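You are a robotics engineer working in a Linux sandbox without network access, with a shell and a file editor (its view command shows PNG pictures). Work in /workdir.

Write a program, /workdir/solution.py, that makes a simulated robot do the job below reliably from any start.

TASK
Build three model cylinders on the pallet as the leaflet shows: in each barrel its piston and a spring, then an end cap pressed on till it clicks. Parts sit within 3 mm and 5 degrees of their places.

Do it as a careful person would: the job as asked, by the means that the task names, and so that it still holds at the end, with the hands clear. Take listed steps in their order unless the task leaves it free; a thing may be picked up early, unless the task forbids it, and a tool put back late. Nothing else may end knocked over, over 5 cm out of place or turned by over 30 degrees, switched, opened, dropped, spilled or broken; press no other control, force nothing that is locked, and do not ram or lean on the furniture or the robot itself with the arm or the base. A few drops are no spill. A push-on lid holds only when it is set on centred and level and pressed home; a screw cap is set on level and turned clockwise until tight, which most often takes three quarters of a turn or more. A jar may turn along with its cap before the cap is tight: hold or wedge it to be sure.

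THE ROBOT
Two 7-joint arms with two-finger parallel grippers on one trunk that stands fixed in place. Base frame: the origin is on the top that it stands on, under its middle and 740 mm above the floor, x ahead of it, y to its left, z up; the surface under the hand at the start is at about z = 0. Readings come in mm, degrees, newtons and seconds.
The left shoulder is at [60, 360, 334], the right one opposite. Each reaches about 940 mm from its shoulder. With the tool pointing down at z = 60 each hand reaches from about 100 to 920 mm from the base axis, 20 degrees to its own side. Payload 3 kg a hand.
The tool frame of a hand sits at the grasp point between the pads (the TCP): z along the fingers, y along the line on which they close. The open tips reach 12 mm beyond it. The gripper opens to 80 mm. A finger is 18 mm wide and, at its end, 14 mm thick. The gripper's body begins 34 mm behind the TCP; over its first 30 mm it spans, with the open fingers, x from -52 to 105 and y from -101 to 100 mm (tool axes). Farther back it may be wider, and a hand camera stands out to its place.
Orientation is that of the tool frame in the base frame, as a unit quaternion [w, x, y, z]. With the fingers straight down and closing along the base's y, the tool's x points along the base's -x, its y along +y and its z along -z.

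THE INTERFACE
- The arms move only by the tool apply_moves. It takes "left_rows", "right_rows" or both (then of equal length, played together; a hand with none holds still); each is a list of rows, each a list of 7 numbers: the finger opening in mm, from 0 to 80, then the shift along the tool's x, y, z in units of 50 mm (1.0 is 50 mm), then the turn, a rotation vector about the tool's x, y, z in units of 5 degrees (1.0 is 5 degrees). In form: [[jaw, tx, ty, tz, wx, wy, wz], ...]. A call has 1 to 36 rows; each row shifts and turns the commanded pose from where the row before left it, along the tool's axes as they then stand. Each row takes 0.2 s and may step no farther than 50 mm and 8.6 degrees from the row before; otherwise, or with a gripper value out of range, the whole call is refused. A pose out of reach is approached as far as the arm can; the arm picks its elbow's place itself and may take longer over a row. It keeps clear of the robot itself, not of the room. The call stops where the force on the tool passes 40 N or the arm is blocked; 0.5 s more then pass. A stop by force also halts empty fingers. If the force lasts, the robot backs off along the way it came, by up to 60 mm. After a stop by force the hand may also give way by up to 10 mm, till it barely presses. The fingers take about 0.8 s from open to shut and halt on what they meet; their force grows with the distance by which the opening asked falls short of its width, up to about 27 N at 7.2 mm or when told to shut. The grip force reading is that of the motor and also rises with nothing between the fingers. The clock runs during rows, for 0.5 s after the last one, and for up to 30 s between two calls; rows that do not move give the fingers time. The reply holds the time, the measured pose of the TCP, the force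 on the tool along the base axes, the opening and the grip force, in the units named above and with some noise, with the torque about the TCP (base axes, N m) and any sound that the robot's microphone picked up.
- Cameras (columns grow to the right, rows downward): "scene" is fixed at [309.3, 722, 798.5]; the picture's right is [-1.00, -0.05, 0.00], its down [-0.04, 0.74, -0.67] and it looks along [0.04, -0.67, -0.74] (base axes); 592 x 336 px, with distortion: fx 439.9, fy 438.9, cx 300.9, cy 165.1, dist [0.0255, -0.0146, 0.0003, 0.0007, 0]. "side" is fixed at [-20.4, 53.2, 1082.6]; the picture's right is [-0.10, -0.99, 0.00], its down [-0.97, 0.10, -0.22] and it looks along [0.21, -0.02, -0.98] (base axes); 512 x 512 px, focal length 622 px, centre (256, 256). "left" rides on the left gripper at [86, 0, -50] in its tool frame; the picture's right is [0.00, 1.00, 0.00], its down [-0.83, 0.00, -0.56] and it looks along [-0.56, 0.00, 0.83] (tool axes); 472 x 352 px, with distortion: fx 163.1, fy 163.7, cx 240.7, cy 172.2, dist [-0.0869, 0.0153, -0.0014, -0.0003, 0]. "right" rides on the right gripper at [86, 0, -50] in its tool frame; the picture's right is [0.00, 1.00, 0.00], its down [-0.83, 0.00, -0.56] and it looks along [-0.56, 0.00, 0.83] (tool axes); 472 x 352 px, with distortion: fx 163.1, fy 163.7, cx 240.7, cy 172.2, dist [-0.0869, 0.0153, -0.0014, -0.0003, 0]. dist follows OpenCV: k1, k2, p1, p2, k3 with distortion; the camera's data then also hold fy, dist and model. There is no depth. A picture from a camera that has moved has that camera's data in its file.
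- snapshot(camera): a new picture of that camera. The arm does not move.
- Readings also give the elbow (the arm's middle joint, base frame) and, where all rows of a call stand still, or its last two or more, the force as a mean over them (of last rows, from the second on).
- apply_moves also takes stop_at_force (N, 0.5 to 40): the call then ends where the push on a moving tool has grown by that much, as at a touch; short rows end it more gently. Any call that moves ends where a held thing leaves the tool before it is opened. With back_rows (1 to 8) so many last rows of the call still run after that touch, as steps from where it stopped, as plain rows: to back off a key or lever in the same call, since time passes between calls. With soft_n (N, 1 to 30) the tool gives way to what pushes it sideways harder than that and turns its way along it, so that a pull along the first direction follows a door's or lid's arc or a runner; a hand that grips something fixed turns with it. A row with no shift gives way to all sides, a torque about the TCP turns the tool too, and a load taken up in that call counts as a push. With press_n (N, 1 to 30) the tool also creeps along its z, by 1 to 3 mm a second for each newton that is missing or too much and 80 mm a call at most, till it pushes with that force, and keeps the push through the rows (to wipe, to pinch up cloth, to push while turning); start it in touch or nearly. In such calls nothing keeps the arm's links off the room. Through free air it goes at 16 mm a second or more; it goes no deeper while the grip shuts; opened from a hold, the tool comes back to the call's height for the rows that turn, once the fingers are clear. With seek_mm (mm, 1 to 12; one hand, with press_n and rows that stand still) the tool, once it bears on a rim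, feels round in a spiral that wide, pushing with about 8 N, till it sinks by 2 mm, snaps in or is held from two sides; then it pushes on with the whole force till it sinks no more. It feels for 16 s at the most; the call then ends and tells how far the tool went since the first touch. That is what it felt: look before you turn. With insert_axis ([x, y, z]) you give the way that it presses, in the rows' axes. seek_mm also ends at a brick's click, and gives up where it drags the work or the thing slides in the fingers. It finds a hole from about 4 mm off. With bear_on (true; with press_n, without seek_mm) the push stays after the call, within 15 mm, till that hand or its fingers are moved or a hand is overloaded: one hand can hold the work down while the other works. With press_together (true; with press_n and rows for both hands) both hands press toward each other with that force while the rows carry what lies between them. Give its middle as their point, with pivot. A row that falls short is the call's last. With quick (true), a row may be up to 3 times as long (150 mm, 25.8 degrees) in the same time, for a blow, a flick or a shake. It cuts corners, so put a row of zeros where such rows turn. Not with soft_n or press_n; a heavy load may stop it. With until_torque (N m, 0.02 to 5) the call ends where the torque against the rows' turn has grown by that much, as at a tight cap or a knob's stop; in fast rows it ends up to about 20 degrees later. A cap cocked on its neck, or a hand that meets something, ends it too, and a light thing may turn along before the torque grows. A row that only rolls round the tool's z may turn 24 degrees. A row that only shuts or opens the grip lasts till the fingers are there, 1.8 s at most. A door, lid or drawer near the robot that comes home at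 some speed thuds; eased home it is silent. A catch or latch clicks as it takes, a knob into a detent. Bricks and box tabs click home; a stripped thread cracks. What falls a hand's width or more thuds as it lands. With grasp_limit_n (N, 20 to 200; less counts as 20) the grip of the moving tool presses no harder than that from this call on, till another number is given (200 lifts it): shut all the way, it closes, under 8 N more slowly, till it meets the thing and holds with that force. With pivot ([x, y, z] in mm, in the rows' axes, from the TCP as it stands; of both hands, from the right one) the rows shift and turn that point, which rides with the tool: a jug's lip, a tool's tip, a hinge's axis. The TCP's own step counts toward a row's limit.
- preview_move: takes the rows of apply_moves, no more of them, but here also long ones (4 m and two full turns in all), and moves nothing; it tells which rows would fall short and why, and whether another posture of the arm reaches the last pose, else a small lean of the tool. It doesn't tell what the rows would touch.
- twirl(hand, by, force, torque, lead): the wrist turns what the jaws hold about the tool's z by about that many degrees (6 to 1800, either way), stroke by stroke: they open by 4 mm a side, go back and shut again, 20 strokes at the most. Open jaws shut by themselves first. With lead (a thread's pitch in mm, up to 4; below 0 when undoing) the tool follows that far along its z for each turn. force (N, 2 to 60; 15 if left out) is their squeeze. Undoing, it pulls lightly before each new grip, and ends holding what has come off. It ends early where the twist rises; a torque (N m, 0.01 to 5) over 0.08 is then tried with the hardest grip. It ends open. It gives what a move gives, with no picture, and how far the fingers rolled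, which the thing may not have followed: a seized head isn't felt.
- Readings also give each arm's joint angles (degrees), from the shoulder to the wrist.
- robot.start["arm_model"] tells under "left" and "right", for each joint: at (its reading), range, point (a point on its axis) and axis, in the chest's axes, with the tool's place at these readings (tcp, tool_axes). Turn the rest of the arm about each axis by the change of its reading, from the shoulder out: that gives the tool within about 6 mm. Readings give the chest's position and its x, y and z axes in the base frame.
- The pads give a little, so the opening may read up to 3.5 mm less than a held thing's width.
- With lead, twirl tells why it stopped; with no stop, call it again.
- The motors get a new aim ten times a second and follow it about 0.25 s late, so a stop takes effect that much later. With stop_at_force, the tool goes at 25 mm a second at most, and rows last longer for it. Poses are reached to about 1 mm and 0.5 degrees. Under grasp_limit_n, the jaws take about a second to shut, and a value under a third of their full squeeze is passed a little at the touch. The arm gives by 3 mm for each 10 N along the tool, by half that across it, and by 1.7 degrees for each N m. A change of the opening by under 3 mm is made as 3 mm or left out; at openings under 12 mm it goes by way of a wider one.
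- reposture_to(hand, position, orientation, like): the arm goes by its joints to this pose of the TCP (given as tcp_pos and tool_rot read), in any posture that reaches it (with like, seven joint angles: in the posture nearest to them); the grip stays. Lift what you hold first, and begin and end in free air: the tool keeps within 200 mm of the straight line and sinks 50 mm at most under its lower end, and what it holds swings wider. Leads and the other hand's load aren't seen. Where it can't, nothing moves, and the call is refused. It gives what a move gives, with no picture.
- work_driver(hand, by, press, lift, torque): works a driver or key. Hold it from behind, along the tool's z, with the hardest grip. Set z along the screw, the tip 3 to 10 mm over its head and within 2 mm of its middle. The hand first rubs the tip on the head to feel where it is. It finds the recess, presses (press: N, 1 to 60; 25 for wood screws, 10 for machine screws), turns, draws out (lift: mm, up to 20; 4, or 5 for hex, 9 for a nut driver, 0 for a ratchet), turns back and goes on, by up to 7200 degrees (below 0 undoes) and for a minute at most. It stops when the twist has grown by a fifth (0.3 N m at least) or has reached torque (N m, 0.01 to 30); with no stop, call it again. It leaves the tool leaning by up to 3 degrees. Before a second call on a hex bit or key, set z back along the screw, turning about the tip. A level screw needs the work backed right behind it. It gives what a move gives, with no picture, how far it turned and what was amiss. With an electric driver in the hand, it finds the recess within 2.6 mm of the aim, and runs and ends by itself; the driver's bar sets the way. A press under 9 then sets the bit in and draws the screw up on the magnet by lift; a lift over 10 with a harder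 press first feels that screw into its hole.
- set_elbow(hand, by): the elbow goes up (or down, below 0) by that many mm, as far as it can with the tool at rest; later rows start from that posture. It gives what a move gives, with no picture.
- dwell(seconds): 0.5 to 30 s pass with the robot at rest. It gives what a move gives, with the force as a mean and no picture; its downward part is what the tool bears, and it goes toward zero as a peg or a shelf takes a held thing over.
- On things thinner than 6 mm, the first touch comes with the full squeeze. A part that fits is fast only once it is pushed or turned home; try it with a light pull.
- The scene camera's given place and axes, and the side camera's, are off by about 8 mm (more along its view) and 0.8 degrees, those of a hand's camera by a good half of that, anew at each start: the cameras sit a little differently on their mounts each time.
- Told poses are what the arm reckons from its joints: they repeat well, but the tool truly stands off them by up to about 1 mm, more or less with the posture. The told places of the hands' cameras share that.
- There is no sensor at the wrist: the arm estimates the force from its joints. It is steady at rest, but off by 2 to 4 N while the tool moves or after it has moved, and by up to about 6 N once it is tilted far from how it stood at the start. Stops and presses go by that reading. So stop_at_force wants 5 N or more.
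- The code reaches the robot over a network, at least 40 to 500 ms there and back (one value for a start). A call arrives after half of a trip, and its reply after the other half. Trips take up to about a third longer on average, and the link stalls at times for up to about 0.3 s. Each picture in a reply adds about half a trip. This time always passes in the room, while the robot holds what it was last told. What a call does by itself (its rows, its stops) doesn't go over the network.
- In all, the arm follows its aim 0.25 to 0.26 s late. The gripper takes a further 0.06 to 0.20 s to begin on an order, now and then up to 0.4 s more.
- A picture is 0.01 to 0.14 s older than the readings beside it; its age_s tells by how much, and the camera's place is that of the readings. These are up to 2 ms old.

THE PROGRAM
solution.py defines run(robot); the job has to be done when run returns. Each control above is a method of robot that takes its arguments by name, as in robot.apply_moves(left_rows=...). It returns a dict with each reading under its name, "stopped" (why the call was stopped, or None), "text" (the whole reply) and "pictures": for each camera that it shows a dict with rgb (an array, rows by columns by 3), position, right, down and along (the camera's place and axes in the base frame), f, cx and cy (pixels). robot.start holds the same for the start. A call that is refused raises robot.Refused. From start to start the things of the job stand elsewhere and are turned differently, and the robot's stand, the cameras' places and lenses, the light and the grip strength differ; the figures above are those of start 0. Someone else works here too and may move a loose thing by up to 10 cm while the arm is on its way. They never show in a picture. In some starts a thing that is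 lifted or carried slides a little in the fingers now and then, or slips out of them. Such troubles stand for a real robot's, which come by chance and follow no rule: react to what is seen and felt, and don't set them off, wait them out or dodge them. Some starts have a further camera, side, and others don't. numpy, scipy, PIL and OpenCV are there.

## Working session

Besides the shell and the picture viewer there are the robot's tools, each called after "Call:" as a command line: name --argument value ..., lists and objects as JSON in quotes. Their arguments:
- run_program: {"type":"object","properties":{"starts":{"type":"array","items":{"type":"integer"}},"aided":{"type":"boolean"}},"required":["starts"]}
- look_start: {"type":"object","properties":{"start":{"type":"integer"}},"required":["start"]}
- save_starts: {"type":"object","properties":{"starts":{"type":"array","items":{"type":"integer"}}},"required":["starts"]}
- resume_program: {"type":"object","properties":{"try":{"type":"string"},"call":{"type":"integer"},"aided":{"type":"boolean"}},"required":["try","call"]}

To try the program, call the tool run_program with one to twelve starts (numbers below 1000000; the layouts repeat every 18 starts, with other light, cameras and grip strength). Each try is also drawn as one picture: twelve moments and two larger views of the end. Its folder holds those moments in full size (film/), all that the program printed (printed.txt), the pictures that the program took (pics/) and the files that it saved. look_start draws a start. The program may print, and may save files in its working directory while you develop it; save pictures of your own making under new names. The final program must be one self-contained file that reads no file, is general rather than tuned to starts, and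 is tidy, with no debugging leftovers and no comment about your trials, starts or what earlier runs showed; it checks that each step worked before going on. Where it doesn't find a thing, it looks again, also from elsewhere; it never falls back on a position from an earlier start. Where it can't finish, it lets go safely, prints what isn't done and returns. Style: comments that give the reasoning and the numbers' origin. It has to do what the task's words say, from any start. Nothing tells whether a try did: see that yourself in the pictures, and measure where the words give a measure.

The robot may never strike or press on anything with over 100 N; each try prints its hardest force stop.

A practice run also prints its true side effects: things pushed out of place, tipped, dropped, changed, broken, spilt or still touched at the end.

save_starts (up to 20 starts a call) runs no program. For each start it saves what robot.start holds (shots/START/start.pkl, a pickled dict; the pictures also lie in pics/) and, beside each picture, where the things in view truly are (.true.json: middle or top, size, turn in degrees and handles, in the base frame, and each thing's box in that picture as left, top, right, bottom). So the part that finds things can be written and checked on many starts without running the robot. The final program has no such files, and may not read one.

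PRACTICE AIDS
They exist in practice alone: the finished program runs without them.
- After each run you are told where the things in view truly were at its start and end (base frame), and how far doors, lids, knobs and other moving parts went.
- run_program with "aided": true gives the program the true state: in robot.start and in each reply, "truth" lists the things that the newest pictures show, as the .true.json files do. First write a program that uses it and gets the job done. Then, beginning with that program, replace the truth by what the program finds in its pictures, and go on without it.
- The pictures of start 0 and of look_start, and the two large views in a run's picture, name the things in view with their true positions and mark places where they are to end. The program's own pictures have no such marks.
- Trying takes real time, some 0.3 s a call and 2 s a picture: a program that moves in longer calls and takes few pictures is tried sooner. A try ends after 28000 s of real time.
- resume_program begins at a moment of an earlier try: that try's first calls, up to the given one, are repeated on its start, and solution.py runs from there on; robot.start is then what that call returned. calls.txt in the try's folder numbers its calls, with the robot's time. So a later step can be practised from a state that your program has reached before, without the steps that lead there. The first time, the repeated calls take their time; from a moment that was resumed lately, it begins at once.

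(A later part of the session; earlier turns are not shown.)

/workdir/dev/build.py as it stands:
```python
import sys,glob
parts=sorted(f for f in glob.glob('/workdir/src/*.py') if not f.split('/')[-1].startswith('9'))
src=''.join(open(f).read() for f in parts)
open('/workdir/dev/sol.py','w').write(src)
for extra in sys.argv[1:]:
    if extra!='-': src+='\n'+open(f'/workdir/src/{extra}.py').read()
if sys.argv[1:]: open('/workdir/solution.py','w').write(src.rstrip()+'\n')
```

```bash
cd /workdir && cat src/45_pilot.py
```

```text
class Pilot:
    """Brings the hands from place to place. Only one arm is out at a time."""

    def __init__(self, arms, room):
        self.arms, self.room = arms, room

    @staticmethod
    def ready_pose(arm):
        """High over the arm's own side, well above the leaflet."""
        return Pose(flat(arm.shoulder) + [380, 0, 370], 0.0, 0.0)

    def way(self, arm, goal, *onward):
        """A free path to the goal and on that the robot's own check passes, or None."""
        paths = ([*path, *onward] for path in islice(self.room.routes(arm, goal), 5))
        return next(filter(arm.allows, paths), None)

    def travel(self, arm, goal, *onward):
        """Go to the goal and on through further poses; False if there is no way."""
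        arm.raise_elbow()
        path = self.way(arm, goal, *onward)
        if path:
            arm.follow(path)
        return bool(path)

    def reach(self, arm, goal, *onward):
        if not self.travel(arm, goal, *onward):
            raise Hindered

    def overhead(self, arm, point, pose, heights):
        """Bring the camera straight above the point, else the hand near `pose`.

        From above, a wrong idea of heights doesn't shift what is measured.
        At a negative pitch the camera would not see straight down.
        """
        for height in heights:
            above = aimed(flat(point), pose.yaw, max(pose.pitch, 0)).at_height(height)
            if self.room.strain(arm, above) < 1 and self.travel(arm, above):
                return
        self.reach(arm, pose.backed(70))

    def withdraw(self, arm):
        """Bring the hand to its ready pose, from wherever it is.

        Close to the robot's own feet the way up may be barred till the hand
        has moved a little aside.
        """
        ready = self.ready_pose(arm)
        for aside in ((0, 0, 0), (0, 0, 60), (60, 0, 20), (0, 60, 20), (0, -60, 20)):
            nudge = [arm.pose, arm.pose.shifted(aside)]
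            with suppress(Hindered):
                if any(aside) and self.room.is_free(arm, nudge) and arm.allows(nudge):
                    arm.follow(nudge)
                if self.travel(arm, ready):
                    break
        if arm.elbow_is_out or np.linalg.norm(arm.pos - ready.pos) > 10:
            arm.reposture(ready)

    def recover(self):
        """After a mishap, draw the hand back the way it came and start afresh."""
        for arm in self.arms:
            if not arm.parked:
                with suppress(Hindered):
                    arm.follow([self.room.risen(arm.pose, 150)], step=20)
                self.withdraw(arm)

    def park(self, arm):
        """Stand the arm up over its own foot, out of the other's way."""
        if not arm.parked:
            self.withdraw(arm)
            high = flat(arm.shoulder) + [230, 50 * arm.side, 720]
            arm.follow([Pose(high, 12.0 * arm.side, -30.0)], step=48)
            arm.parked = True

    def use(self, arm):
        for other in self.arms:
            if other is not arm:
                self.park(other)
        if arm.parked:
            arm.follow([self.ready_pose(arm)], step=48)

    def in_turn(self):
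        """Bring out each arm in turn, beginning with the one that is out."""
        for arm in sorted(self.arms, key=lambda arm: arm.parked):
            self.use(arm)
            yield arm

    def pictures(self, arm, poses):
        return [arm.look() for pose in poses if self.travel(arm, pose)]


# --------------------------------------------------------------------------
# Choosing how to take and to put
# --------------------------------------------------------------------------

Grasp = namedtuple("Grasp", "arm part pose")
# A family of grasps: its pitches, the best first; for a lying part the hand's
# turns from across it; and the hold. Where room is short, a shallow hold keeps
# the hand higher, and a nip at the part's near edge keeps it farther back.
DEEP, SHALLOW, NIP = "deep", "shallow", "nip"
Style = namedtuple("Style", "pitches turns hold", defaults=((), DEEP))

# Fingers straight down are best. Near an arm's foot or the leaflet only a
# pitched hand fits. Beyond -29 and 53 degrees the camera or the plug would
# meet the table, unless the part is a tall one.
STRAIGHT = Style((0,))
LEANING = Style((8, -8, 15, -15))
ANY_PITCH = (0, 8, -8, 15, -15, 22, -22, 29, -29, 36, 42, 48, 53, 59, 65, 71, -36, -42)
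STANDING_STYLES = (Style(ANY_PITCH[:5]), Style(ANY_PITCH[5:9]), Style(ANY_PITCH[9:11]),
                   Style(ANY_PITCH[11:13]), Style(ANY_PITCH[13:]),
                   Style(ANY_PITCH, hold=SHALLOW), Style(ANY_PITCH, hold=NIP))
# A fallen part is taken at one end of that range and stood up at the other,
# for which the fingers have to close across it. Failing that, it is taken by
# its ends or even askew, and laid down in a better place.
UPRIGHTING = Style((53, 48, -29), (0, -8, 8))
FALLEN_STYLES = (UPRIGHTING, Style((42, -22), (0, -8, 8)), Style(ANY_PITCH, range(0, 360, 90)),
                 Style(ANY_PITCH, range(0, 360, 10), SHALLOW),
                 Style(ANY_PITCH, range(0, 360, 10), NIP))


def opening(part, pose):
    """The jaws' width on the way to a part: 7 mm to spare on each side."""
    closing = pose.rot[:, 1]
    if abs(part.axis @ closing) < 0.2 and (pose.pos - part.foot) @ part.axis > 12:
        return part.shape.width + 14
    return 2 * np.abs((part.hull() - pose.pos) @ closing).max() + 14


def letting_go(shape):
    return shape.width + 10


def grasp_pose(part, yaw, pitch, hold):
    """The pose for taking the part."""
    lean = abs(np.sin(np.radians(pitch)))
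    back = turn_by(UP * yaw)[:, 0] * (1 if pitch > 0 else -1)   # level, from tips to wrist
    if part.lying:
        # Past the middle, the fingers clear a piston's disc. Their tips must
        # get under the line along which a round part is widest.
        point = part.foot + part.axis * part.height * 0.55
        if hold == NIP:
            along = part.axis @ back
            point = part.middle + (np.sign(along) * part.axis * (part.height / 2 - 5)
                                   if abs(along) > 0.5 else back * (part.shape.width / 2 - 5))
        tips = point[2] - (tip_depth(pitch) if hold == DEEP else 2.5)
    else:
        point = part.middle + 5 * back * (hold == NIP)
        tips = {DEEP: part.lowest + part.shape.grip - 12, SHALLOW: part.highest - 7,
                NIP: part.highest - 7 - 12 * lean}[hold]
    # The pallet's height is known less well than the table's.
    height = max(tips, part.lowest + (2.5 if part.lowest < 5 else 5.5)) + tip_depth(pitch)
    # A pitched finger's lowest corner lies ahead of the TCP, so the TCP keeps
    # back to bring that corner to the point.
    return Pose(flat(point) + 11 * lean ** 2 * back + height * UP, yaw, pitch)


def grasp_poses(arm, part, pitch, style):
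    """At turn 0 the hand points at a lying part's foot, so that tilting back raises its top."""
    turns = range(0, 360, 10)
    if part.lying:
        turns = bearing(part.axis) + 180 * (pitch < 0) + np.array(style.turns)
    return [grasp_pose(part, yaw, pitch, style.hold)
            for turn in turns for yaw in arm.windings(turn, part.foot)]


class Planner:
    """Finds poses that the hand fits into and the arm takes with ease."""

    def __init__(self, arms, room):
        self.arms, self.room = arms, room
        self.failed = []        # (arm, pose)

    def failures(self, arm, pose):
        return sum(other is arm and np.linalg.norm(pose.pos - bad.pos) < 25
                   and abs(pose.yaw - bad.yaw) < 25 and abs(pose.pitch - bad.pitch) < 10
                   for other, bad in self.failed)

    def options(self, arm, poses, jaw, obstacles, held=None, least=CLEAR):
        """(cost, pose) for the best few of the poses, cheapest first."""
        rated = []
        for pose in poses:
            room = min(clearance(pose.backed(by), jaw, obstacles, held) for by in (0, 25, 70))
            failures = self.failures(arm, pose)
            if room >= least and failures < 3:
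                twist = abs(pose.yaw - arm.azimuth(pose.pos) * 0.7)
                rated.append(((ROOMY - room) / 8 + twist / 150 + failures, pose))
        strained = ((cost, max(self.room.strain(arm, pose.backed(by)) for by in (0, 70)), pose)
                    for cost, pose in sorted(rated, key=first))
        easy = ((cost + strain, pose) for cost, strain, pose in strained if strain < 1)
        return sorted(islice(easy, 6), key=first)

    def grasps(self, parts, arms, style, least=CLEAR, to_come=()):
        """The ways to take one of the parts, best first."""
        found = []
        for part, arm, pitch in product(parts, arms, style.pitches):
            if arm.radius(part.foot) < 900:
                poses = grasp_poses(arm, part, pitch, style)
                jaw = max((opening(part, pose) for pose in poses), default=0)
                # A part that lies on the pallet is in the way, so it goes first.
                effort = (arm.radius(part.foot) / 600 + 0.3 * arm.parked
                          + style.pitches.index(pitch) / 8 - 2 * (part.lowest > 5))
                obstacles = np.vstack([self.room.obstacles(but=[part]), *to_come])
                found += [(cost + effort, Grasp(arm, part, pose))
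                          for cost, pose in self.options(arm, poses, jaw, obstacles, least=least)]
        return [grasp for _, grasp in sorted(found, key=first)]

    def hemmed_in(self):
        """The parts that no hand would get at with ease, once the cylinders stand."""
        room = self.room
        # 2 mm more than the usual balls, since a part may be seen a little elsewhere then.
        cylinders = [balls(site.seated(room.pallet, kind).hull(), 3.5)
                     for site in room.sites for kind in site.kinds]
        return [part for part in room.loose
                if np.linalg.norm(part.foot - room.pallet.origin) < 230
                and not any(self.grasps([part], self.arms, style, to_come=cylinders)
                            for style in STANDING_STYLES if style.hold == DEEP)]

    def grasp_groups(self, site):
        """Groups of grasps for what the site wants; the later ones need more steps.

        Before anything is built, the parts that would be hemmed in are moved.
        """
        hemmed_in = [] if self.room.built() else self.hemmed_in()
        for style in STANDING_STYLES:
            yield self.grasps(hemmed_in, self.arms, style)
        parts = [part for part in self.room.loose if part.kind == site.wanted]
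        standing = [part for part in parts if part.standing]
        fallen = [part for part in parts if not part.standing]
        builders = self.builders(site)
        for least in (CLEAR, TIGHT):
            for style in FALLEN_STYLES:
                yield self.grasps(fallen, self.arms, style, least)
            for style in (STRAIGHT, LEANING):
                yield self.grasps(standing, builders, style, least)
            for style in STANDING_STYLES:
                yield self.grasps(standing, self.arms, style, least)

    def insertions(self, arm, site, pitch):
        """The hand's poses at the end of putting in what the site wants, best first."""
        part = site.seated(arm.pallet)
        # A spring is let go above its seat, when the tips are at the barrel's rim.
        tips = max(part.foot[2] + part.shape.grip - 12, RIM + 1 if site.parts else 0)
        pos = flat(part.foot) + UP * (tips + tip_depth(pitch))
        poses = [Pose(pos, yaw, pitch) for turn in range(0, 360, 15)
                 for yaw in arm.windings(turn + arm.pallet.yaw, pos)]
        obstacles = self.room.obstacles(but=site.parts)
        return [pose for _, pose in self.options(arm, poses, letting_go(part.shape), obstacles)]

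    def builders(self, site):
        return [arm for arm in self.arms if self.insertions(arm, site, 0.0)]

    @staticmethod
    def resting_pitches(arm):
        """Pitches for setting the held part down, best first.

        Let go within 25 degrees of upright, any part settles on its foot; a
        cap does within 45. If the hand can't tilt that far, it had better lie
        squarely than topple. The taller a part, the worse is a fall.
        """
        def cost(pitch):
            part = arm.held.moved(Pose(None, 0, pitch).rot, 0)
            tilt = abs(wrapped(pitch - arm.upright_pitch))
            fall = max(0, hand_depth(pitch) + 2.5 + part.lowest)
            steady = 45 if part.shape is CAP else 25
            return (min(tilt, steady + abs(tilt - 90), steady + 15 + abs(tilt - 180))
                    + fall * part.height / 12)

        if arm.holds_askew:
            return [arm.pose.pitch]
        return sorted([np.clip(arm.upright_pitch, -42, 60), *range(-42, 61, 6)], key=cost)

    def free_spots(self, arm, takers):
        """Open places on the table that one of the takers reaches well, nearest first.

        They keep away from the arms' feet, and from where the part came from.
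        """
        obstacles = self.room.obstacles()
        spots = lattice((140, -500, 0), (400, 0, 0), (0, 1000, 0), spacing=35)
        spots = [spot for spot in spots
                 if min(other.radius(spot) for other in self.arms) > 300
                 and any(370 < taker.radius(spot) < 780 for taker in takers)
                 and np.linalg.norm(spot - flat(arm.pos)) > 80
                 and (np.linalg.norm(obstacles[:, :2] - spot[:2], axis=1)
                      - obstacles[:, 3]).min() > 55]
        return sorted(spots, key=lambda spot: np.linalg.norm(spot - flat(arm.pos)))

    def set_downs(self, arm, site):
        """(pose, Part as it will rest) for places from where the part can go on."""
        held, jaw, obstacles = arm.held, letting_go(arm.held.shape), self.room.obstacles()
        builders = self.builders(site) or self.arms
        for pitch in self.resting_pitches(arm)[:4]:
            upright = (Pose(None, 0, pitch).rot @ held.axis)[2] > 0.7
            takers, style = (builders, STRAIGHT) if upright else (self.arms, UPRIGHTING)
            for spot in self.free_spots(arm, takers)[:30]:
                poses = []
                for turn in range(0, 360, 20):
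                    part = held.moved(Pose(None, turn, pitch).rot, 0)
                    pos = spot - flat(part.middle) + UP * max(-part.lowest, hand_depth(pitch) + 2.5)
                    poses += [Pose(pos, yaw, pitch) for yaw in arm.windings(turn, spot)]
                for _, pose in self.options(arm, poses, jaw, obstacles, held)[:2]:
                    pointing = pose.rot @ held.axis
                    axis = max(resting_axes(held.shape), key=lambda axis: axis @ pointing)
                    resting = Part(held.kind, spot, axis).resting_at(spot)
                    if self.grasps([resting], takers, style):
                        yield pose, resting
```

```bash
cd /workdir && python3 dev/build.py - && python3 -m py_compile solution.py && wc -l solution.py && grep -n -i -E 'truth|open\(|trial|start [0-9]|run [0-9]|debug|print\(' solution.py; md5sum solution.py; cp solution.py dev/final_candidate_1.py
```

```text
2211 solution.py
783:        def is_open(point, berth):
788:                    for spot, views in places if is_open(spot + 10 * UP, 24)]
790:            if (merit > least and part.kind in room.missing() and is_open(part.middle, 18)
2182:                print(f"Giving up on the {site.wanted} for the {site.kinds[0]}: {trouble}.")
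2201:                print(f"Not done: the cylinder with the {site.kinds[0]},",
2210:        print(f"Stopping: {trouble}.")
e5cff9554dcf6c5f3edb029475231cb2  solution.py
```

```bash
cd /workdir && sed -n 1,380p src/20_vision.py
```

```text
# --------------------------------------------------------------------------
# Pictures
# --------------------------------------------------------------------------
#
# Things are found by their edges, since glare and the hand's own shadow
# change colours a lot. An outline is an array (n, 2, 3) of short strokes,
# each from a point on an edge to another a little way along it.

def blurred(image, sigma):
    return cv2.GaussianBlur(image, (0, 0), sigma)


def sample(image, pixels):
    """The image's values at an array (..., 2) of places between its pixels."""
    places = pixels.reshape(-1, 2).astype(np.float32)
    count = len(places)
    # OpenCV wants a map of under 32767 rows and columns.
    places = np.resize(places, (count // 256 + 1, 256, 2))
    values = cv2.remap(image, places, None, cv2.INTER_LINEAR)
    values = values.reshape(-1, *image.shape[2:])[:count]
    return values.reshape(pixels.shape[:-1] + image.shape[2:])


class View:
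    """A picture from a hand's camera.

    The camera sits a few mm and up to a degree off its told place. The arm's
    `lens_fix` holds that error: a shift and a turn in the camera's axes.
    """

    def __init__(self, picture, arm):
        self.arm, self.tool_pos, self.tool_rot = arm, arm.pos, arm.rot
        self.told_pos = np.array(picture["position"], float)
        self.told_rot = np.array([picture[axis] for axis in ("right", "down", "along")]).T
        self.focal = np.array([picture["f"], picture.get("fy", picture["f"])])
        self.centre = np.array([picture["cx"], picture["cy"]])
        self.dist = np.array(picture.get("dist", np.zeros(5)), float)
        self.rgb = picture["rgb"].astype(np.float32)
        self.usable = np.zeros(self.rgb.shape[:2], np.uint8)
        self.usable[3:-3, 3:-3] = 1
        for low, high in hand_boxes(arm.read("grip_width"))[SEEN_BOXES]:
            corners = np.array(list(product(*zip(low, high))))
            self.mask(corners @ self.tool_rot.T + self.tool_pos)

    def camera(self, fix=None):
        fix = self.arm.lens_fix if fix is None else fix
        return self.told_pos + self.told_rot @ fix[:3], self.told_rot @ turn_by(fix[3:])

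    @property
    def eye(self):
        return self.camera()[0]

    def project(self, points, fix=None):
        """The pixels of points (..., 3); those behind the camera land outside."""
        eye, rot = self.camera(fix)
        x, y, depth = np.moveaxis((points - eye) @ rot, -1, 0)
        # Beyond the picture's corners the lens formula folds back on itself.
        depth = np.maximum(depth, np.hypot(x, y) / 2.6 + 1e-6)
        x, y = x / depth, y / depth
        k1, k2, p1, p2, k3 = self.dist
        r2 = x * x + y * y
        gain = 1 + r2 * (k1 + r2 * (k2 + r2 * k3)) + 2 * (p1 * y + p2 * x)
        return np.stack([x * gain + p2 * r2, y * gain + p1 * r2], -1) * self.focal + self.centre

    def on_plane(self, pixels, height):
        """Where the rays of pixels (n, 2) meet a level plane."""
        eye, rot = self.camera()
        ideal = (pixels - self.centre) / self.focal
        ideal = cv2.undistortPoints(ideal[:, None], np.eye(3), self.dist)[:, 0]
        rays = np.c_[ideal, np.ones(len(ideal))] @ rot.T
        return eye + rays * (height - eye[2]) / np.minimum(rays[:, 2:], -1e-3)

    def mask(self, corners):
        """Leave out the part of the picture that a convex thing hides."""
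        # The lens bends straight edges, so points along them are needed too.
        points = np.linspace(corners[:, None], corners, 12).reshape(-1, 3)
        hull = cv2.convexHull(self.project(points).round().astype(np.int32))
        cv2.fillConvexPoly(self.usable, hull, 0)

    def without(self, points):
        """A twin of this view in which a convex thing is masked."""
        twin = copy(self)
        twin.usable = self.usable.copy()
        twin.mask(points)
        return twin

    def repeats(self, old):
        """Whether both were taken from one place. Poses repeat to about 3 mm and 1 degree."""
        return (self.arm is old.arm and np.linalg.norm(self.tool_pos - old.tool_pos) < 8
                and np.linalg.norm(turn_of(self.tool_rot @ old.tool_rot.T)) < 3)

    def since(self, old):
        """A twin of this view without the edges that the old one has as well."""
        pixels = np.indices(self.usable.shape)[::-1].reshape(2, -1).T
        then = sample(old.grain, old.project(self.on_plane(pixels, PALLET_TOP / 2)))
        shared = ((self.grain * then.reshape(self.grain.shape)).sum(2)
                  / ((self.grain ** 2).sum(2) + 1e-6))
        twin = copy(self)
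        twin.grain, twin.soft = self.grain * np.clip(1 - shared, 0, 1)[..., None], {}
        return twin

    def shows(self, pixels):
        return sample(self.usable, pixels) > 0

    @cached_property
    def grain(self):
        """Per pixel, how clear an edge is there and twice its direction, as a vector.

        Dividing by the contrast nearby makes faint and strong edges count
        alike, and keeps sharp what the lens has blurred.
        """
        tone = blurred(np.log(self.rgb + 30), 0.6)
        dx, dy = (cv2.Sobel(tone, -1, *order, scale=1 / 8) for order in ((1, 0), (0, 1)))
        xx, yy, xy = ((a * b).sum(2) for a, b in ((dx, dx), (dy, dy), (dx, dy)))
        noise = 12 * np.median(xx + yy) + 0.02 ** 2
        return np.dstack([xx - yy, 2 * xy]) / (blurred(xx + yy, 2) + noise)[..., None]

    def agreement(self, strokes, shifts, blur):
        """For each shift of the outline: its summed edge score, and the strokes in sight."""
        along = unit(np.diff(self.project(strokes), axis=1)[:, 0] + 1e-9)
        wanted = -np.c_[along[:, 0] ** 2 - along[:, 1] ** 2, 2 * along[:, 0] * along[:, 1]]
        pixels = self.project(strokes[:, 0] + shifts[:, None])
        if blur not in self.soft:
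            self.soft[blur] = blurred(self.grain, blur)
        shown = self.shows(pixels)
        return ((sample(self.soft[blur], pixels) * wanted).sum(2) * shown).sum(1), shown.sum(1)

    @cached_property
    def soft(self):
        return {}

    @cached_property
    def smooth(self):
        return blurred(self.rgb, 0.6)

    def edges(self, strokes, reach):
        """For strokes in pixels: the normal, the way along it to an edge, and a weight."""
        start, along = strokes[:, 0], unit(strokes[:, 1] - strokes[:, 0] + 1e-9)
        normal = along[:, ::-1] * [1, -1]
        steps = np.arange(-reach - 1, reach + 1.01, 0.5)
        across = start[:, None] + steps[:, None] * normal[:, None]
        profile = sum(sample(self.smooth, across + aside * along[:, None])
                      for aside in (-1, 0, 1)) / 3
        slope = np.linalg.norm(profile[:, 2:] - profile[:, :-2], axis=2)
        before, here, after, steps = slope[:, :-2], slope[:, 1:-1], slope[:, 2:], steps[2:-2]
        # A near edge wins over one that is twice as strong but far.
        merit = ((here >= before) & (here > after)) * np.sqrt(here) * np.exp(-(steps / reach) ** 2)
        best = np.arange(len(start)), merit.argmax(1)
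        bend = np.minimum(before - 2 * here + after, -1e-6)
        way = (steps + 0.25 * (before - after) / bend)[best]
        # Sensor noise gives slopes of up to about 3 grey levels a pixel.
        weight = np.clip((here[best] - 3) / 10, 0, 1) * (merit[best] > 0)
        weight *= self.shows(start) & self.shows(start + way[:, None] * normal)
        return normal, np.where(weight > 0, way, 0), weight


def best_shift(views, outline_for, shifts, blur):
    """(score, shift) for the shift that lays an outline best on the pictures' edges."""
    total, count = sum((np.array(view.agreement(outline_for(view), shifts, blur))
                        for view in views), np.zeros((2, len(shifts))))
    # A few strokes alone, at a picture's border, can agree by chance.
    scores = total / (count + 15)
    return scores.max(), shifts[scores.argmax()]


def refine(views, pixels_for, spread, reaches):
    """The parameters that put outlines on edges, and the share of strokes that fit.

    `pixels_for(view, parameters)` gives the strokes in pixels. The parameters
    start at zero, and `spread` tells how far each is expected to be off.
    """
    spread = np.asarray(spread, float)
    scaled = np.zeros(len(spread))
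    for reach in reaches:
        rates, ways, weights, shown = [], [], [], 0
        for view in views:
            strokes = pixels_for(view, scaled * spread)
            normal, way, weight = view.edges(strokes, reach)
            nudged = [pixels_for(view, (scaled + nudge) * spread)[:, 0] - strokes[:, 0]
                      for nudge in 0.01 * np.eye(len(spread))]
            rates.append((nudged * normal).sum(2).T / 0.01)
            ways.append(way)
            weights.append(weight)
            shown += view.shows(strokes[:, 0]).sum()
        rates, ways, weights = (np.concatenate(each) for each in (rates, ways, weights))
        step = np.zeros(len(spread))
        for _ in range(5):
            # Neighbouring strokes err together, so each counts as good to 1 px only.
            trust = weights / (1 + ((ways - rates @ step) / (reach / 4)) ** 2)
            step = np.linalg.solve((rates.T * trust) @ rates + np.eye(len(spread)),
                                   rates.T @ (trust * ways) - scaled)
        scaled += step
    fitting = (np.abs(ways - rates @ step) < 0.8) & (weights > 0.2)
    return scaled * spread, fitting.sum() / max(shown, 1)


def line_strokes(start, end, spacing):
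    start, end = np.array(start, float), np.array(end, float)
    points = lattice(start, end - start, spacing=spacing)
    return np.stack([points, points + 0.5 * unit(end - start)], 1)


def ring_strokes(part, radius, height, count):
    points, out = part.ring(radius, height, count)
    return np.stack([points, points + 0.5 * np.cross(part.axis, out)], 1)


def square(half, step):
    """Level shifts of up to `half` in x and y."""
    steps = np.arange(-half, half + step / 2, step)
    return np.array(list(product(steps, steps, [0.0])))


# --------------------------------------------------------------------------
# Finding the pallet and the leaflet
# --------------------------------------------------------------------------

def pallet_outline():
    """The edges of the pallet's top in its own frame: sides, strip and pockets."""
    x, y = PALLET_HALF
    lines = [((side * x, -62), (side * x, 62)) for side in (-1, 1)]
    lines += [((-38, side * y), (38, side * y)) for side in (-1, 1)]
    lines += [((edge, -21), (edge, 21)) for edge in STRIP_X]
    strokes = [line_strokes((*a, PALLET_TOP), (*b, PALLET_TOP), 4) for a, b in lines]
    for x, y in POCKETS:
        pocket = Part("cap", np.array([x, y, PALLET_TOP]))
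        strokes.append(ring_strokes(pocket, POCKET_RADIUS, 0, 32))
    return np.vstack(strokes)


def strips(view):
    """A pallet Frame for each way to read an orange bar in the picture as its strip."""
    red, green, blue = np.moveaxis(view.smooth + 1, 2, 0)
    table = np.median((view.smooth + 1)[view.usable > 0], axis=0)
    orange = ((green / red < 0.78 * table[1] / table[0]) & (green / red > 0.3)
              & (blue / green < 0.9 * table[2] / table[1]) & (red > 50) & (view.usable > 0))
    count, labels = cv2.connectedComponents(orange.astype(np.uint8))
    for label in range(1, count):
        pixels = np.argwhere(labels == label)[:, ::-1]
        if len(pixels) > 25:
            points = view.on_plane(pixels, PALLET_TOP)[:, :2].astype(np.float32)
            middle, sides, angle = cv2.minAreaRect(points)
            if 38 < max(sides) < 60 and min(sides) < 16:
                for yaw in angle + 90 * (sides[0] > sides[1]) + np.array([0, 180]):
                    origin = flat(middle) - turn_by(UP * yaw) @ [np.mean(STRIP_X), 0, 0]
                    yield Frame(origin, wrapped(yaw))


def align(views, outline, frame, half, step, turns, blur):
    """(score, Frame) for the best place of an outline near the given one."""
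    tried = []
    for yaw in frame.yaw + np.array(turns):
        strokes = Frame(frame.origin, yaw).place(outline)
        score, shift = best_shift(views, lambda _: strokes, square(half, step), blur)
        tried.append((score, Frame(frame.origin + shift, yaw)))
    return max(tried, key=first)


def find_pallet(views):
    """The pallet's Frame to a few mm, or None. The leaflet shows strips too,
    but no pallet's edges stand round them."""
    outline = pallet_outline()[::2]
    tried = [align([view], outline, frame, 6, 2, range(-6, 7, 3), 1.0)
             for view in views for frame in strips(view)]
    tried.sort(key=first, reverse=True)
    good = [frame for score, frame in tried if score > 0.5 * tried[0][0]]
    if not good or tried[0][0] < 0.3:
        return None
    alike = [frame for frame in good if np.linalg.norm(frame.origin - good[0].origin) < 30]
    return Frame(np.mean([frame.origin for frame in alike], 0), good[0].yaw)


def fit_camera(views, pallet):
    """(lens_fix, pallet Frame, share of edges that fit) from views of the pallet.

    The pallet stays put while the hand turns and tilts round it, so what
    moves from picture to picture is the camera's error.
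    """
    outline = pallet_outline()

    def moved(by):
        return Frame(pallet.origin + [*by[6:8], 0], pallet.yaw + by[8])

    # Each picture is first matched alone, since at the start they disagree
    # by more than the distance between neighbouring edges. A camera that is
    # off along its view makes the pallet seem higher or lower in all of them.
    tried = [[align([view], outline[::2], Frame(pallet.origin + rise * UP, pallet.yaw),
                    30, 3, (-3, 0, 3), 2.0) for view in views]
             for rise in range(-30, 31, 5)]
    matches = max(tried, key=lambda matches: sum(map(first, matches)))
    start = least_squares(
        lambda by: np.concatenate([by[:6] / [5, 5, 10, 0.5, 0.5, 0.5] * 3] + [
            (view.project(moved(by).place(outline[::8, 0]), by[:6])
             - view.project(match.place(outline[::8, 0]))).ravel()
            for view, (_, match) in zip(views, matches)]),
        np.zeros(9), loss="soft_l1", f_scale=2).x

    def pixels_for(view, by):
        return view.project(moved(start + by).place(outline), (start + by)[:6])

    by, share = refine(views, pixels_for, [8, 8, 8, 1, 1, 1, 10, 10, 3], (7, 5, 3.5, 2.5, 2, 2))
    return (start + by)[:6], moved(start + by), share


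def find_leaflet(views):
    """The leaflet's Frame: first the line of its front edge, then its place along it."""
    front = line_strokes((0, -LEAFLET_HALF, 0), (0, LEAFLET_HALF, 0), 14)
    slopes = [line_strokes((0, y, 0), LEAFLET_RIDGE * 0.6 + (0, y, 0), 10)
              for y in (-LEAFLET_HALF, LEAFLET_HALF)]
    # The printed face begins 3 mm behind the board's foremost corner.
    outline = np.vstack([front, *slopes]) + [3, 0, 0]
    across = line_strokes((0, -450, 0), (0, 450, 0), 14)
    # The table's own rear edge lies farther off than 660 mm.
    forward = np.arange(300, 660, 3)[:, None] * [1.0, 0, 0]
    lines = [(*best_shift(views, lambda _: across @ turn_by(UP * yaw).T, forward, 1.5), yaw)
             for yaw in np.arange(-45, 45.1, 1.5)]
    _, origin, yaw = max(lines, key=first)
    sideways = np.arange(-450, 450, 3)[:, None] * turn_by(UP * yaw)[:, 1]
    _, shift = best_shift(views, lambda _: Frame(origin, yaw).place(outline), sideways, 1.5)
    score, frame = align(views, outline, Frame(origin + shift, yaw), 8, 2, (-2, -1, 0, 1, 2), 1.0)
    return frame if score > 0.35 else None


# --------------------------------------------------------------------------
# Finding parts
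# --------------------------------------------------------------------------

# Typical colours under any of the lights, as logarithms of the ratio of the
# part's red, green and blue to those of the table beside it.
TINTS = {
    "red barrel": (-0.25, -1.15, -1.05), "black barrel": (-1.4, -1.3, -1.15),
    "silver barrel": (0.0, 0.05, 0.2), "brass piston": (-0.3, -0.4, -1.1),
    "nylon piston": (0.0, 0.05, 0.15), "spring": (-0.6, -0.55, -0.45),
    "cap": (-1.35, -0.5, 0.25),
}

# Edge scores: a part's own outline gets 0.65 to 1.3 from afar and 0.4 or more
# from close by, a wrong outline up to 0.5, the bare table under 0.2.
FOUND = 0.52
WORTH_A_LOOK = 0.25     # glare on a lying piston brings it down to 0.3
CONFIRMED = 0.48
STILL_THERE = 0.3
NEW = 0.2               # what is left of old edges scores under 0.18
# In a pocket, the rims of the layer below score well too. These values lie
# between the scores with and without the part.
SEATED = {BARREL: 0.5, PISTON: 0.53, SPRING: 0.08, CAP: 0.85}


def part_outline(part, eye, spacing):
    """The rims and flanks that can be seen from `eye`."""
    stack = part.shape.stack
    rims = part.shape.rims + (PISTON_FOOT,) * (part.shape is PISTON and part.lying)
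    strokes = [ring_strokes(part, radius, height, int(2 * np.pi * radius / spacing) + 4)
               for radius, height in rims]
    aside = np.cross(part.axis, eye - part.foot)
    distance = np.linalg.norm(aside)
    for (radius, bottom, top), side in product(stack, (-1, 1)):
        if distance > 2 * radius + 20 and top - bottom > 3:
            # A flank is where the line of sight grazes the cylinder.
            near = radius / distance
            flank = part.foot + near * (np.cross(aside, part.axis) * near
                                        + side * np.sqrt(1 - near ** 2) * aside)
            slant = np.linalg.norm(eye - part.foot) / distance
            strokes.append(line_strokes(flank + part.axis * (bottom + 1),
                                        flank + part.axis * (top - 1), spacing * slant))
    strokes = np.vstack(strokes)
    # A stroke is hidden if its ray to the eye runs 0.6 mm deep through the part.
    rays = strokes[:, :1] + unit(eye - strokes[:, :1]) * np.arange(2.5, 50, 1.5)[:, None]
    height = (rays - part.foot) @ part.axis
    off_axis = np.linalg.norm(np.cross(rays - part.foot, part.axis), axis=-1)
    inside = [(off_axis < radius - 0.6) & (bottom + 0.6 < height) & (height < top - 0.6)
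              for radius, bottom, top in stack]
    return strokes[~np.any(inside, axis=(0, 2))]


def tint(views, part):
    """The colour where the part would be, in the terms of TINTS; None if unseen."""
    core = np.vstack([part.ring((radius + part.shape.bore) / 2, height, 8)[0]
```

```bash
cd /workdir && sed -n 380,731p src/20_vision.py
```

```text
    core = np.vstack([part.ring((radius + part.shape.bore) / 2, height, 8)[0]
                      for radius, bottom, top in part.shape.stack
                      for height in (top - 1, (bottom + top) / 2)])
    beside = Part(part.kind, flat(part.middle) + UP * part.lowest).ring(36, 0, 24)[0]
    tints = []
    for view in views:
        pixels = [view.project(points) for points in (core, beside)]
        colours = [sample(view.rgb, each)[view.shows(each)] for each in pixels]
        if min(map(len, colours)) >= 8:
            inner, outer = (np.median(np.log(each + 10), axis=0) for each in colours)
            tints.append(inner - outer)
    return np.median(tints, axis=0) if tints else None


def fit_part(views, part, spread, axes=np.eye(3)):
    """The part, shifted along and turned about `axes` to lie on the edges."""
    outlines = {view: part_outline(part, view.eye, 1.5) for view in views}

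    def motion(by):
        rot = turn_by(axes @ by[3:])
        return rot, part.middle + axes @ by[:3] - rot @ part.middle

    def pixels_for(view, by):
        rot, shift = motion(by)
        return view.project(outlines[view] @ rot.T + shift)

    return part.moved(*motion(refine(views, pixels_for, spread, (3, 2, 2))[0]))


def resting_spread(part):
    """How far a part at rest may be off: sideways, and in the way that it points."""
    return [3, 3, 0.1, 0, 0, 10 * part.lying]


def resting_axes(shape, yaws=range(0, 360, 15)):
    """The ways that a part can rest on something level."""
    # A piston's rod slopes down from the disc's edge to its own end.
    slope = (12.3 - 5) / 36 if shape is PISTON else 0
    lying = [unit(turn_by(UP * yaw) @ [1, 0, -slope]) for yaw in yaws]
    return [UP, *lying] + [-UP] * (shape is not PISTON)


def off_colour(colour, kind):
    """The doubt that a colour casts. Shadow and glare change brightness more than hue."""
    miss = colour - TINTS[kind]
    return 0.8 * np.sum((miss - 0.7 * miss.mean()) ** 2)


def outline_score(views, part, within):
    return best_shift(views, lambda view: part_outline(part, view.eye, 1.5),
                      square(within, 1), 0.8)[0]


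def close_merit(views, part):
    """The outline's score, raised by a colour that is the part's and not the table's."""
    colour = tint(views, part)
    if colour is None:
        return 0.0
    telling = min(off_colour(np.zeros(3), part.kind), 0.35)
    return outline_score(views, part, 0) + telling - off_colour(colour, part.kind)


def identify(views, spot, kinds, axes_for):
    """(merit, Part) for the likeliest of the kinds at rest within 15 mm of the spot."""
    views = [view for view in views if view.shows(view.project(spot + 10 * UP))]
    best = (0.0, None)
    for shape in dict.fromkeys(SHAPE_OF[kind] for kind in kinds if views):
        alike = [kind for kind in kinds if SHAPE_OF[kind] is shape]
        tried = []
        for axis in axes_for(shape):
            part = Part(alike[0], spot, axis).resting_at(spot)
            score, shift = best_shift(views, lambda view: part_outline(part, view.eye, 4),
                                      square(15, 2), 0.8)
            tried.append((score, part.foot + shift, axis))
        score, foot, axis = max(tried, key=first)
        colour = tint(views, Part(alike[0], foot, axis)) if score > best[0] else None
        for kind in alike * (colour is not None):
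            merit = score - off_colour(colour, kind)
            if merit > best[0]:
                best = (merit, Part(kind, foot, axis))
    return best


def busy_spots(views, room):
    """Places on the free table where nearly every picture shows edges.

    A thing covers its own place from all sides, and others from some only.
    """
    across = np.arange(-810, 810, 3.0)
    places = np.stack(np.meshgrid(np.arange(-40, 660, 3.0), across, 8.0), -1)[:, :, 0]
    seen = []
    for view in views:
        pixels = view.project(places)
        busy = sample(blurred(np.linalg.norm(view.grain, axis=2), 2.5), pixels)
        seen.append(np.where(view.shows(pixels), busy, np.inf))
    count = np.isfinite(seen).sum(0)
    fused = np.take_along_axis(np.sort(seen, axis=0), count[None] // 4, 0)[0]
    fused = blurred(np.where(count > 0, fused, 0).astype(np.float32), 1.5)
    # The table's sides, 480 mm off or more, are busy all along.
    sides = across[(np.median(fused, axis=1) > 0.25) & (np.abs(across) > 470)]
    fused[(across < sides[sides < 0].max(initial=-810) + 12)
          | (across > sides[sides > 0].min(initial=810) - 12)] = 0
    peaks = places[(fused == ndimage.maximum_filter(fused, 9)) & (fused > 0.25)]
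    return [flat(spot) for spot in peaks if room.is_table(spot)]


def pallet_spots(pallet):
    """Places where a dropped part may rest: the pallet's top, plate and pockets."""
    top = lattice((-42, -66, PALLET_TOP), (84, 0, 0), (0, 132, 0), spacing=30)
    ledges = lattice((-40, -88, PLATE_TOP), (80, 0, 0), (0, 176, 0), spacing=30)
    pockets = [(*pocket, SEAT[BARREL]) for pocket in POCKETS]
    return pallet.place(np.vstack([top, ledges[np.abs(ledges[:, 1]) > 80], pockets]))


def mask_fixed(views, room):
    for view in views:
        view.mask(room.leaflet.place(LEAFLET_CORNERS))
        for part in room.built():
            view.mask(part.hull()[::3])


class Scan:
    """Pictures of the whole table, in which the loose parts are sought.

    The pallet's own edges can pass for almost any part that lies on or beside
    it. So such readings rest on `fresh` edges only, which the first pictures
    from the same places lack.
    """

    def __init__(self, views, room):
        mask_fixed(views, room)
        self.views, self.room = views, room
        self.fresh = [view.since(old) for view in views for old in room.first_views
                      if view.repeats(old)]

    def nearest_views(self, point):
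        showing = [view for view in self.views if view.shows(view.project(point))]
        return sorted(showing, key=lambda view: np.linalg.norm(view.eye - point))[:6]

    def bears_out(self, part):
        return part.standing and part.lowest < 5 or outline_score(self.fresh, part, 1) > NEW

    def table_places(self, views):
        views = [view.without(self.room.pallet.place(PALLET_CORNERS)) for view in views]
        return [(spot, views) for spot in busy_spots(views, self.room)]

    def likely(self, places, kinds, axes_for, least):
        room = self.room

        def is_open(point, berth):
            return all(np.linalg.norm(point - part.middle) > berth
                       for part in room.loose + room.built())

        readings = [(*identify(views, spot, kinds, axes_for), views)
                    for spot, views in places if is_open(spot + 10 * UP, 24)]
        for merit, part, views in sorted(readings, key=first, reverse=True):
            if (merit > least and part.kind in room.missing() and is_open(part.middle, 18)
                    and (part.lowest > 5 or room.is_table(part.middle))):
                yield fit_part(views, part, resting_spread(part))

    def candidates(self):
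        """Readings of the parts that `room.loose` lacks, while the caller fills it.

        First come those that clearly stand on the table, then those that have
        fallen or are on the pallet, then the faint ones.
        """
        room, on_table = self.room, self.table_places(self.views)
        # At first all kinds are tried, lest a part be taken for one that's missing.
        yield from self.likely(on_table, list(SHAPE_OF), lambda _: [UP], FOUND)
        if room.missing() and self.fresh:
            places = self.table_places(self.fresh)
            places += [(spot, self.fresh) for spot in pallet_spots(room.pallet)]
            yield from self.likely(places, list(room.missing()), resting_axes, WORTH_A_LOOK)
        yield from self.likely(on_table, list(room.missing()), lambda _: [UP], WORTH_A_LOOK)


def all_axes():
    """Directions all round, about 15 degrees apart."""
    heights = np.linspace(-1, 1, 180)
    turns = np.arange(180) * np.pi * (3 - np.sqrt(5))     # the golden angle
    across = np.sqrt(1 - heights ** 2)
    return np.c_[across * np.cos(turns), across * np.sin(turns), heights]


def tones_round(view, middle, radii):
    """Log brightness on level circles, as an array (radius, direction)."""
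    pixels = view.project(middle + np.multiply.outer(radii, COMPASS))
    return np.log(sample(view.smooth, pixels).mean(-1) + 10)


def is_inverted(views, part):
    """Whether a barrel shows no bore, or a cap its spigot, 10 to 15 mm off the axis.

    Across that band a cap's tone varies by 0.03 on top and 0.11 underneath,
    a barrel's by over 0.4 on top and by under 0.13 underneath.
    """
    top = part.middle + UP * part.height / 2
    tones = np.hstack([tones_round(view, top, np.arange(10.5, 15.1, 0.5)) for view in views])
    relief = np.median(np.ptp(tones, axis=0))
    return relief > 0.06 if part.shape is CAP else relief < 0.27 and part.shape is BARREL


def groove_depth(views, barrel):
    """How dark a lying barrel is 27 mm from its foot: 0.03 or more at its groove, else 0."""
    heights = np.arange(24.25, 29.8, 0.25)[:, None, None]
    tones = []
    for view in views:
        points, out = barrel.ring(18, 0, 32)
        facing = points[out @ unit(view.eye - barrel.middle) > 0.6]
        pixels = view.project(facing + heights * barrel.axis)
        tones.append(np.log(sample(view.rgb, pixels).mean(-1) + 10))
    tones = np.hstack(tones)
    return np.median(np.minimum(tones[:-12], tones[12:]) - tones[6:-6], axis=1).max()


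def shoulder_lead(views, cap):
    """How far a lying cap's blue outline is shifted toward its top at its
    sides, against its middle. The spigot makes that 1.25 mm."""
    view = min(views, key=lambda view: abs(unit(view.eye - cap.middle) @ cap.axis))
    along = np.arange(-10, 10.1, 0.25)
    across = np.outer([-15, -8, 8, 15], unit(np.cross(cap.axis, view.eye - cap.middle)))
    pixels = view.project(cap.middle + across[:, None] + np.outer(along, cap.axis))
    blueness = np.log(sample(view.rgb, pixels) + 10) @ [-1, 0, 1]
    inside = np.clip((blueness - blueness.min()) / (np.ptp(blueness) + 1e-6) - 0.2, 1e-6, 0.4)
    return (inside @ along / inside.sum(1)) @ [0.5, -0.5, -0.5, 0.5]


def right_way_round(views, part):
    """A lying barrel or cap has nearly the same outline either way round,
    so its groove or its spigot has to tell."""
    twin = Part(part.kind, part.foot + part.height * part.axis, -part.axis)
    mark = groove_depth if part.shape is BARREL else shoulder_lead
    return max((part, twin), key=lambda part: mark(views, part))


def spring_axis(views, middle):
    """The way that a spring points, which its outline hardly tells.

    Standing, it shows a brighter coil round an even bore. Lying, it is striped.
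    """
    tones = np.array([tones_round(view, middle, [1.0, 2.5, 4.0, 7.7]) for view in views])
    coil, stripes = np.median(tones[:, 3] - tones[:, 1]), tones[:, :3].std((1, 2)).min()
    if coil > 2 * stripes:      # which holds or fails by 0.1 or more, in any light
        return UP
    patch = (middle + 6 * UP + square(4, 0.5)).reshape(17, 17, 3)
    slopes = np.hstack([np.gradient(sample(view.rgb, view.project(patch)).sum(2))
                        for view in views]).reshape(2, -1)
    return flat(np.linalg.eigh(slopes @ slopes.T)[1][:, 1])


def recognise(views, guess, room, is_credible):
    """The part that close pictures show near the guess, in any attitude; or None."""
    def best_among(axes, levels, spread_for):
        spot = flat(guess.middle)
        shifts = np.vstack([square(12, 2) + UP * level for level in levels])
        tried = []
        for axis in axes:
            part = Part(guess.kind, spot, axis).resting_at(spot)
            score, shift = best_shift(views, lambda view: part_outline(part, view.eye, 4),
                                      shifts, 2.0)
            tried.append((score, part.moved(np.eye(3), shift)))
        tried.sort(key=first, reverse=True)
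        fits = [fit_part(views, part, spread_for(part)) for _, part in tried[:8]]
        return max(((close_merit(views, part) * is_credible(part), part) for part in fits),
                   key=first)

    mask_fixed(views, room)
    merit, part = best_among(resting_axes(guess.shape), [guess.lowest], resting_spread)
    others = room.obstacles(but=[guess])
    if (np.linalg.norm(others[:, :3] - guess.middle, axis=1) - others[:, 3]).min() < 30:
        # It may lean on something. With that much freedom, the fit has to be clearly better.
        levels = SEAT[BARREL] * (guess.lowest > 30) + np.array([0, 7, 14])
        free_merit, free = best_among(all_axes(), levels, lambda _: [3, 3, 3, 10, 10, 10])
        if free_merit > merit + 0.15:
            merit, part = free_merit, free
    if merit < CONFIRMED:
        return None
    axis = part.axis
    views = [view for view in views if view.shows(view.project(part.middle))] or views
    if part.shape is SPRING:
        axis = spring_axis(views, part.middle)
    elif part.lying and part.shape is not PISTON:
        return right_way_round(views, part)
    elif not part.lying and part.standing == is_inverted(views, part):
        axis = -axis
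    return Part(part.kind, part.middle - axis * part.height / 2, axis)


def sight_part(views, part):
    """The part as close pictures show it, or None if it isn't in the last one.

    If it has moved, the earlier pictures are out of date.
    """
    score, shift = best_shift(views[-1:], lambda view: part_outline(part, view.eye, 1.5),
                              square(10, 1), 1.0)
    part = part.moved(np.eye(3), shift)
    if score < STILL_THERE and close_merit(views[-1:], part) < CONFIRMED:
        return None
    current = views[-1:] if np.linalg.norm(shift) > 2.5 else views
    return fit_part(current, part, resting_spread(part))


def sight_held(view, held):
    """The held part in the tool frame, as the picture shows it.

    One picture can't tell a shift toward the camera's side from one along
    the fingers, so a slide is taken to be downward, as weight would make it.
    The pads centre the part; what it seems off between them is the camera's
    error, which is kept, because it is in the sighting of the target too.
    """
    part = held.moved(view.tool_rot, view.tool_pos)
    drops = np.arange(-8, 12.1, 0.5)[:, None] * -UP
    score, shift = best_shift([view], lambda _: part_outline(part, view.eye, 1.5), drops, 1.0)
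    axes = np.array([np.cross(view.tool_rot[:, 1], UP), view.tool_rot[:, 1], UP]).T
    # A rim in the background can beat the part's own by up to 0.1.
    slid = part.moved(np.eye(3), shift * (score > outline_score([view], part, 1) + 0.12))
    # The fit itself scatters by up to 4 degrees and 1.5 mm; less isn't believed.
    seen = fit_part([view], slid, [0.05, 1, 2, 0, 3, 0], axes)
    if seen.axis @ part.axis > np.cos(np.radians(4)):
        moved = fit_part([view], slid, [0.05, 1, 2, 0, 0, 0], axes).foot - part.foot
        seen = part.moved(np.eye(3), moved if abs(moved[2]) > 1.5 else flat(moved))
    return seen.moved(view.tool_rot.T, -view.tool_rot.T @ view.tool_pos)


def sight_pocket(view, site, built):
    """The middle of the site's pocket, from the pallet's edges that nothing hides."""
    for part in built:
        view = view.without(part.hull()[::3])
    pallet = view.arm.pallet
    middle, outline = pallet.place([*site.offset, 0]), pallet_outline() - flat(site.offset)

    def pixels_for(view, by):
        return view.project(Frame(middle + by[:3], pallet.yaw + by[3]).place(outline))

    return middle + flat(refine([view], pixels_for, [2, 2, 1, 0.5], (3, 2, 2))[0])


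def seated_score(view, part):
    """The edge score of the uppermost rims. A spring's are too much like the
    bore's, so for it this tells how bright its top coil is against both sides."""
    if part.shape is SPRING:
        tones = tones_round(view, part.foot + 16.4 * UP, np.arange(5.75, 10.8, 0.25))
        ridges = tones[3:-3] - np.maximum(tones[:-6], tones[6:])
        return np.percentile(ridges.max(0), 70)
    rims = [ring_strokes(part, radius, height, 24) for radius, height in part.shape.rims
            if height > part.height - 2]
    return best_shift([view], lambda _: np.vstack(rims), square(2, 0.5), 0.8)[0]


def shows_seated(view, part):
    """Whether the part's top is seen where it belongs, from above."""
    return seated_score(view, part) > SEATED[part.shape]
```

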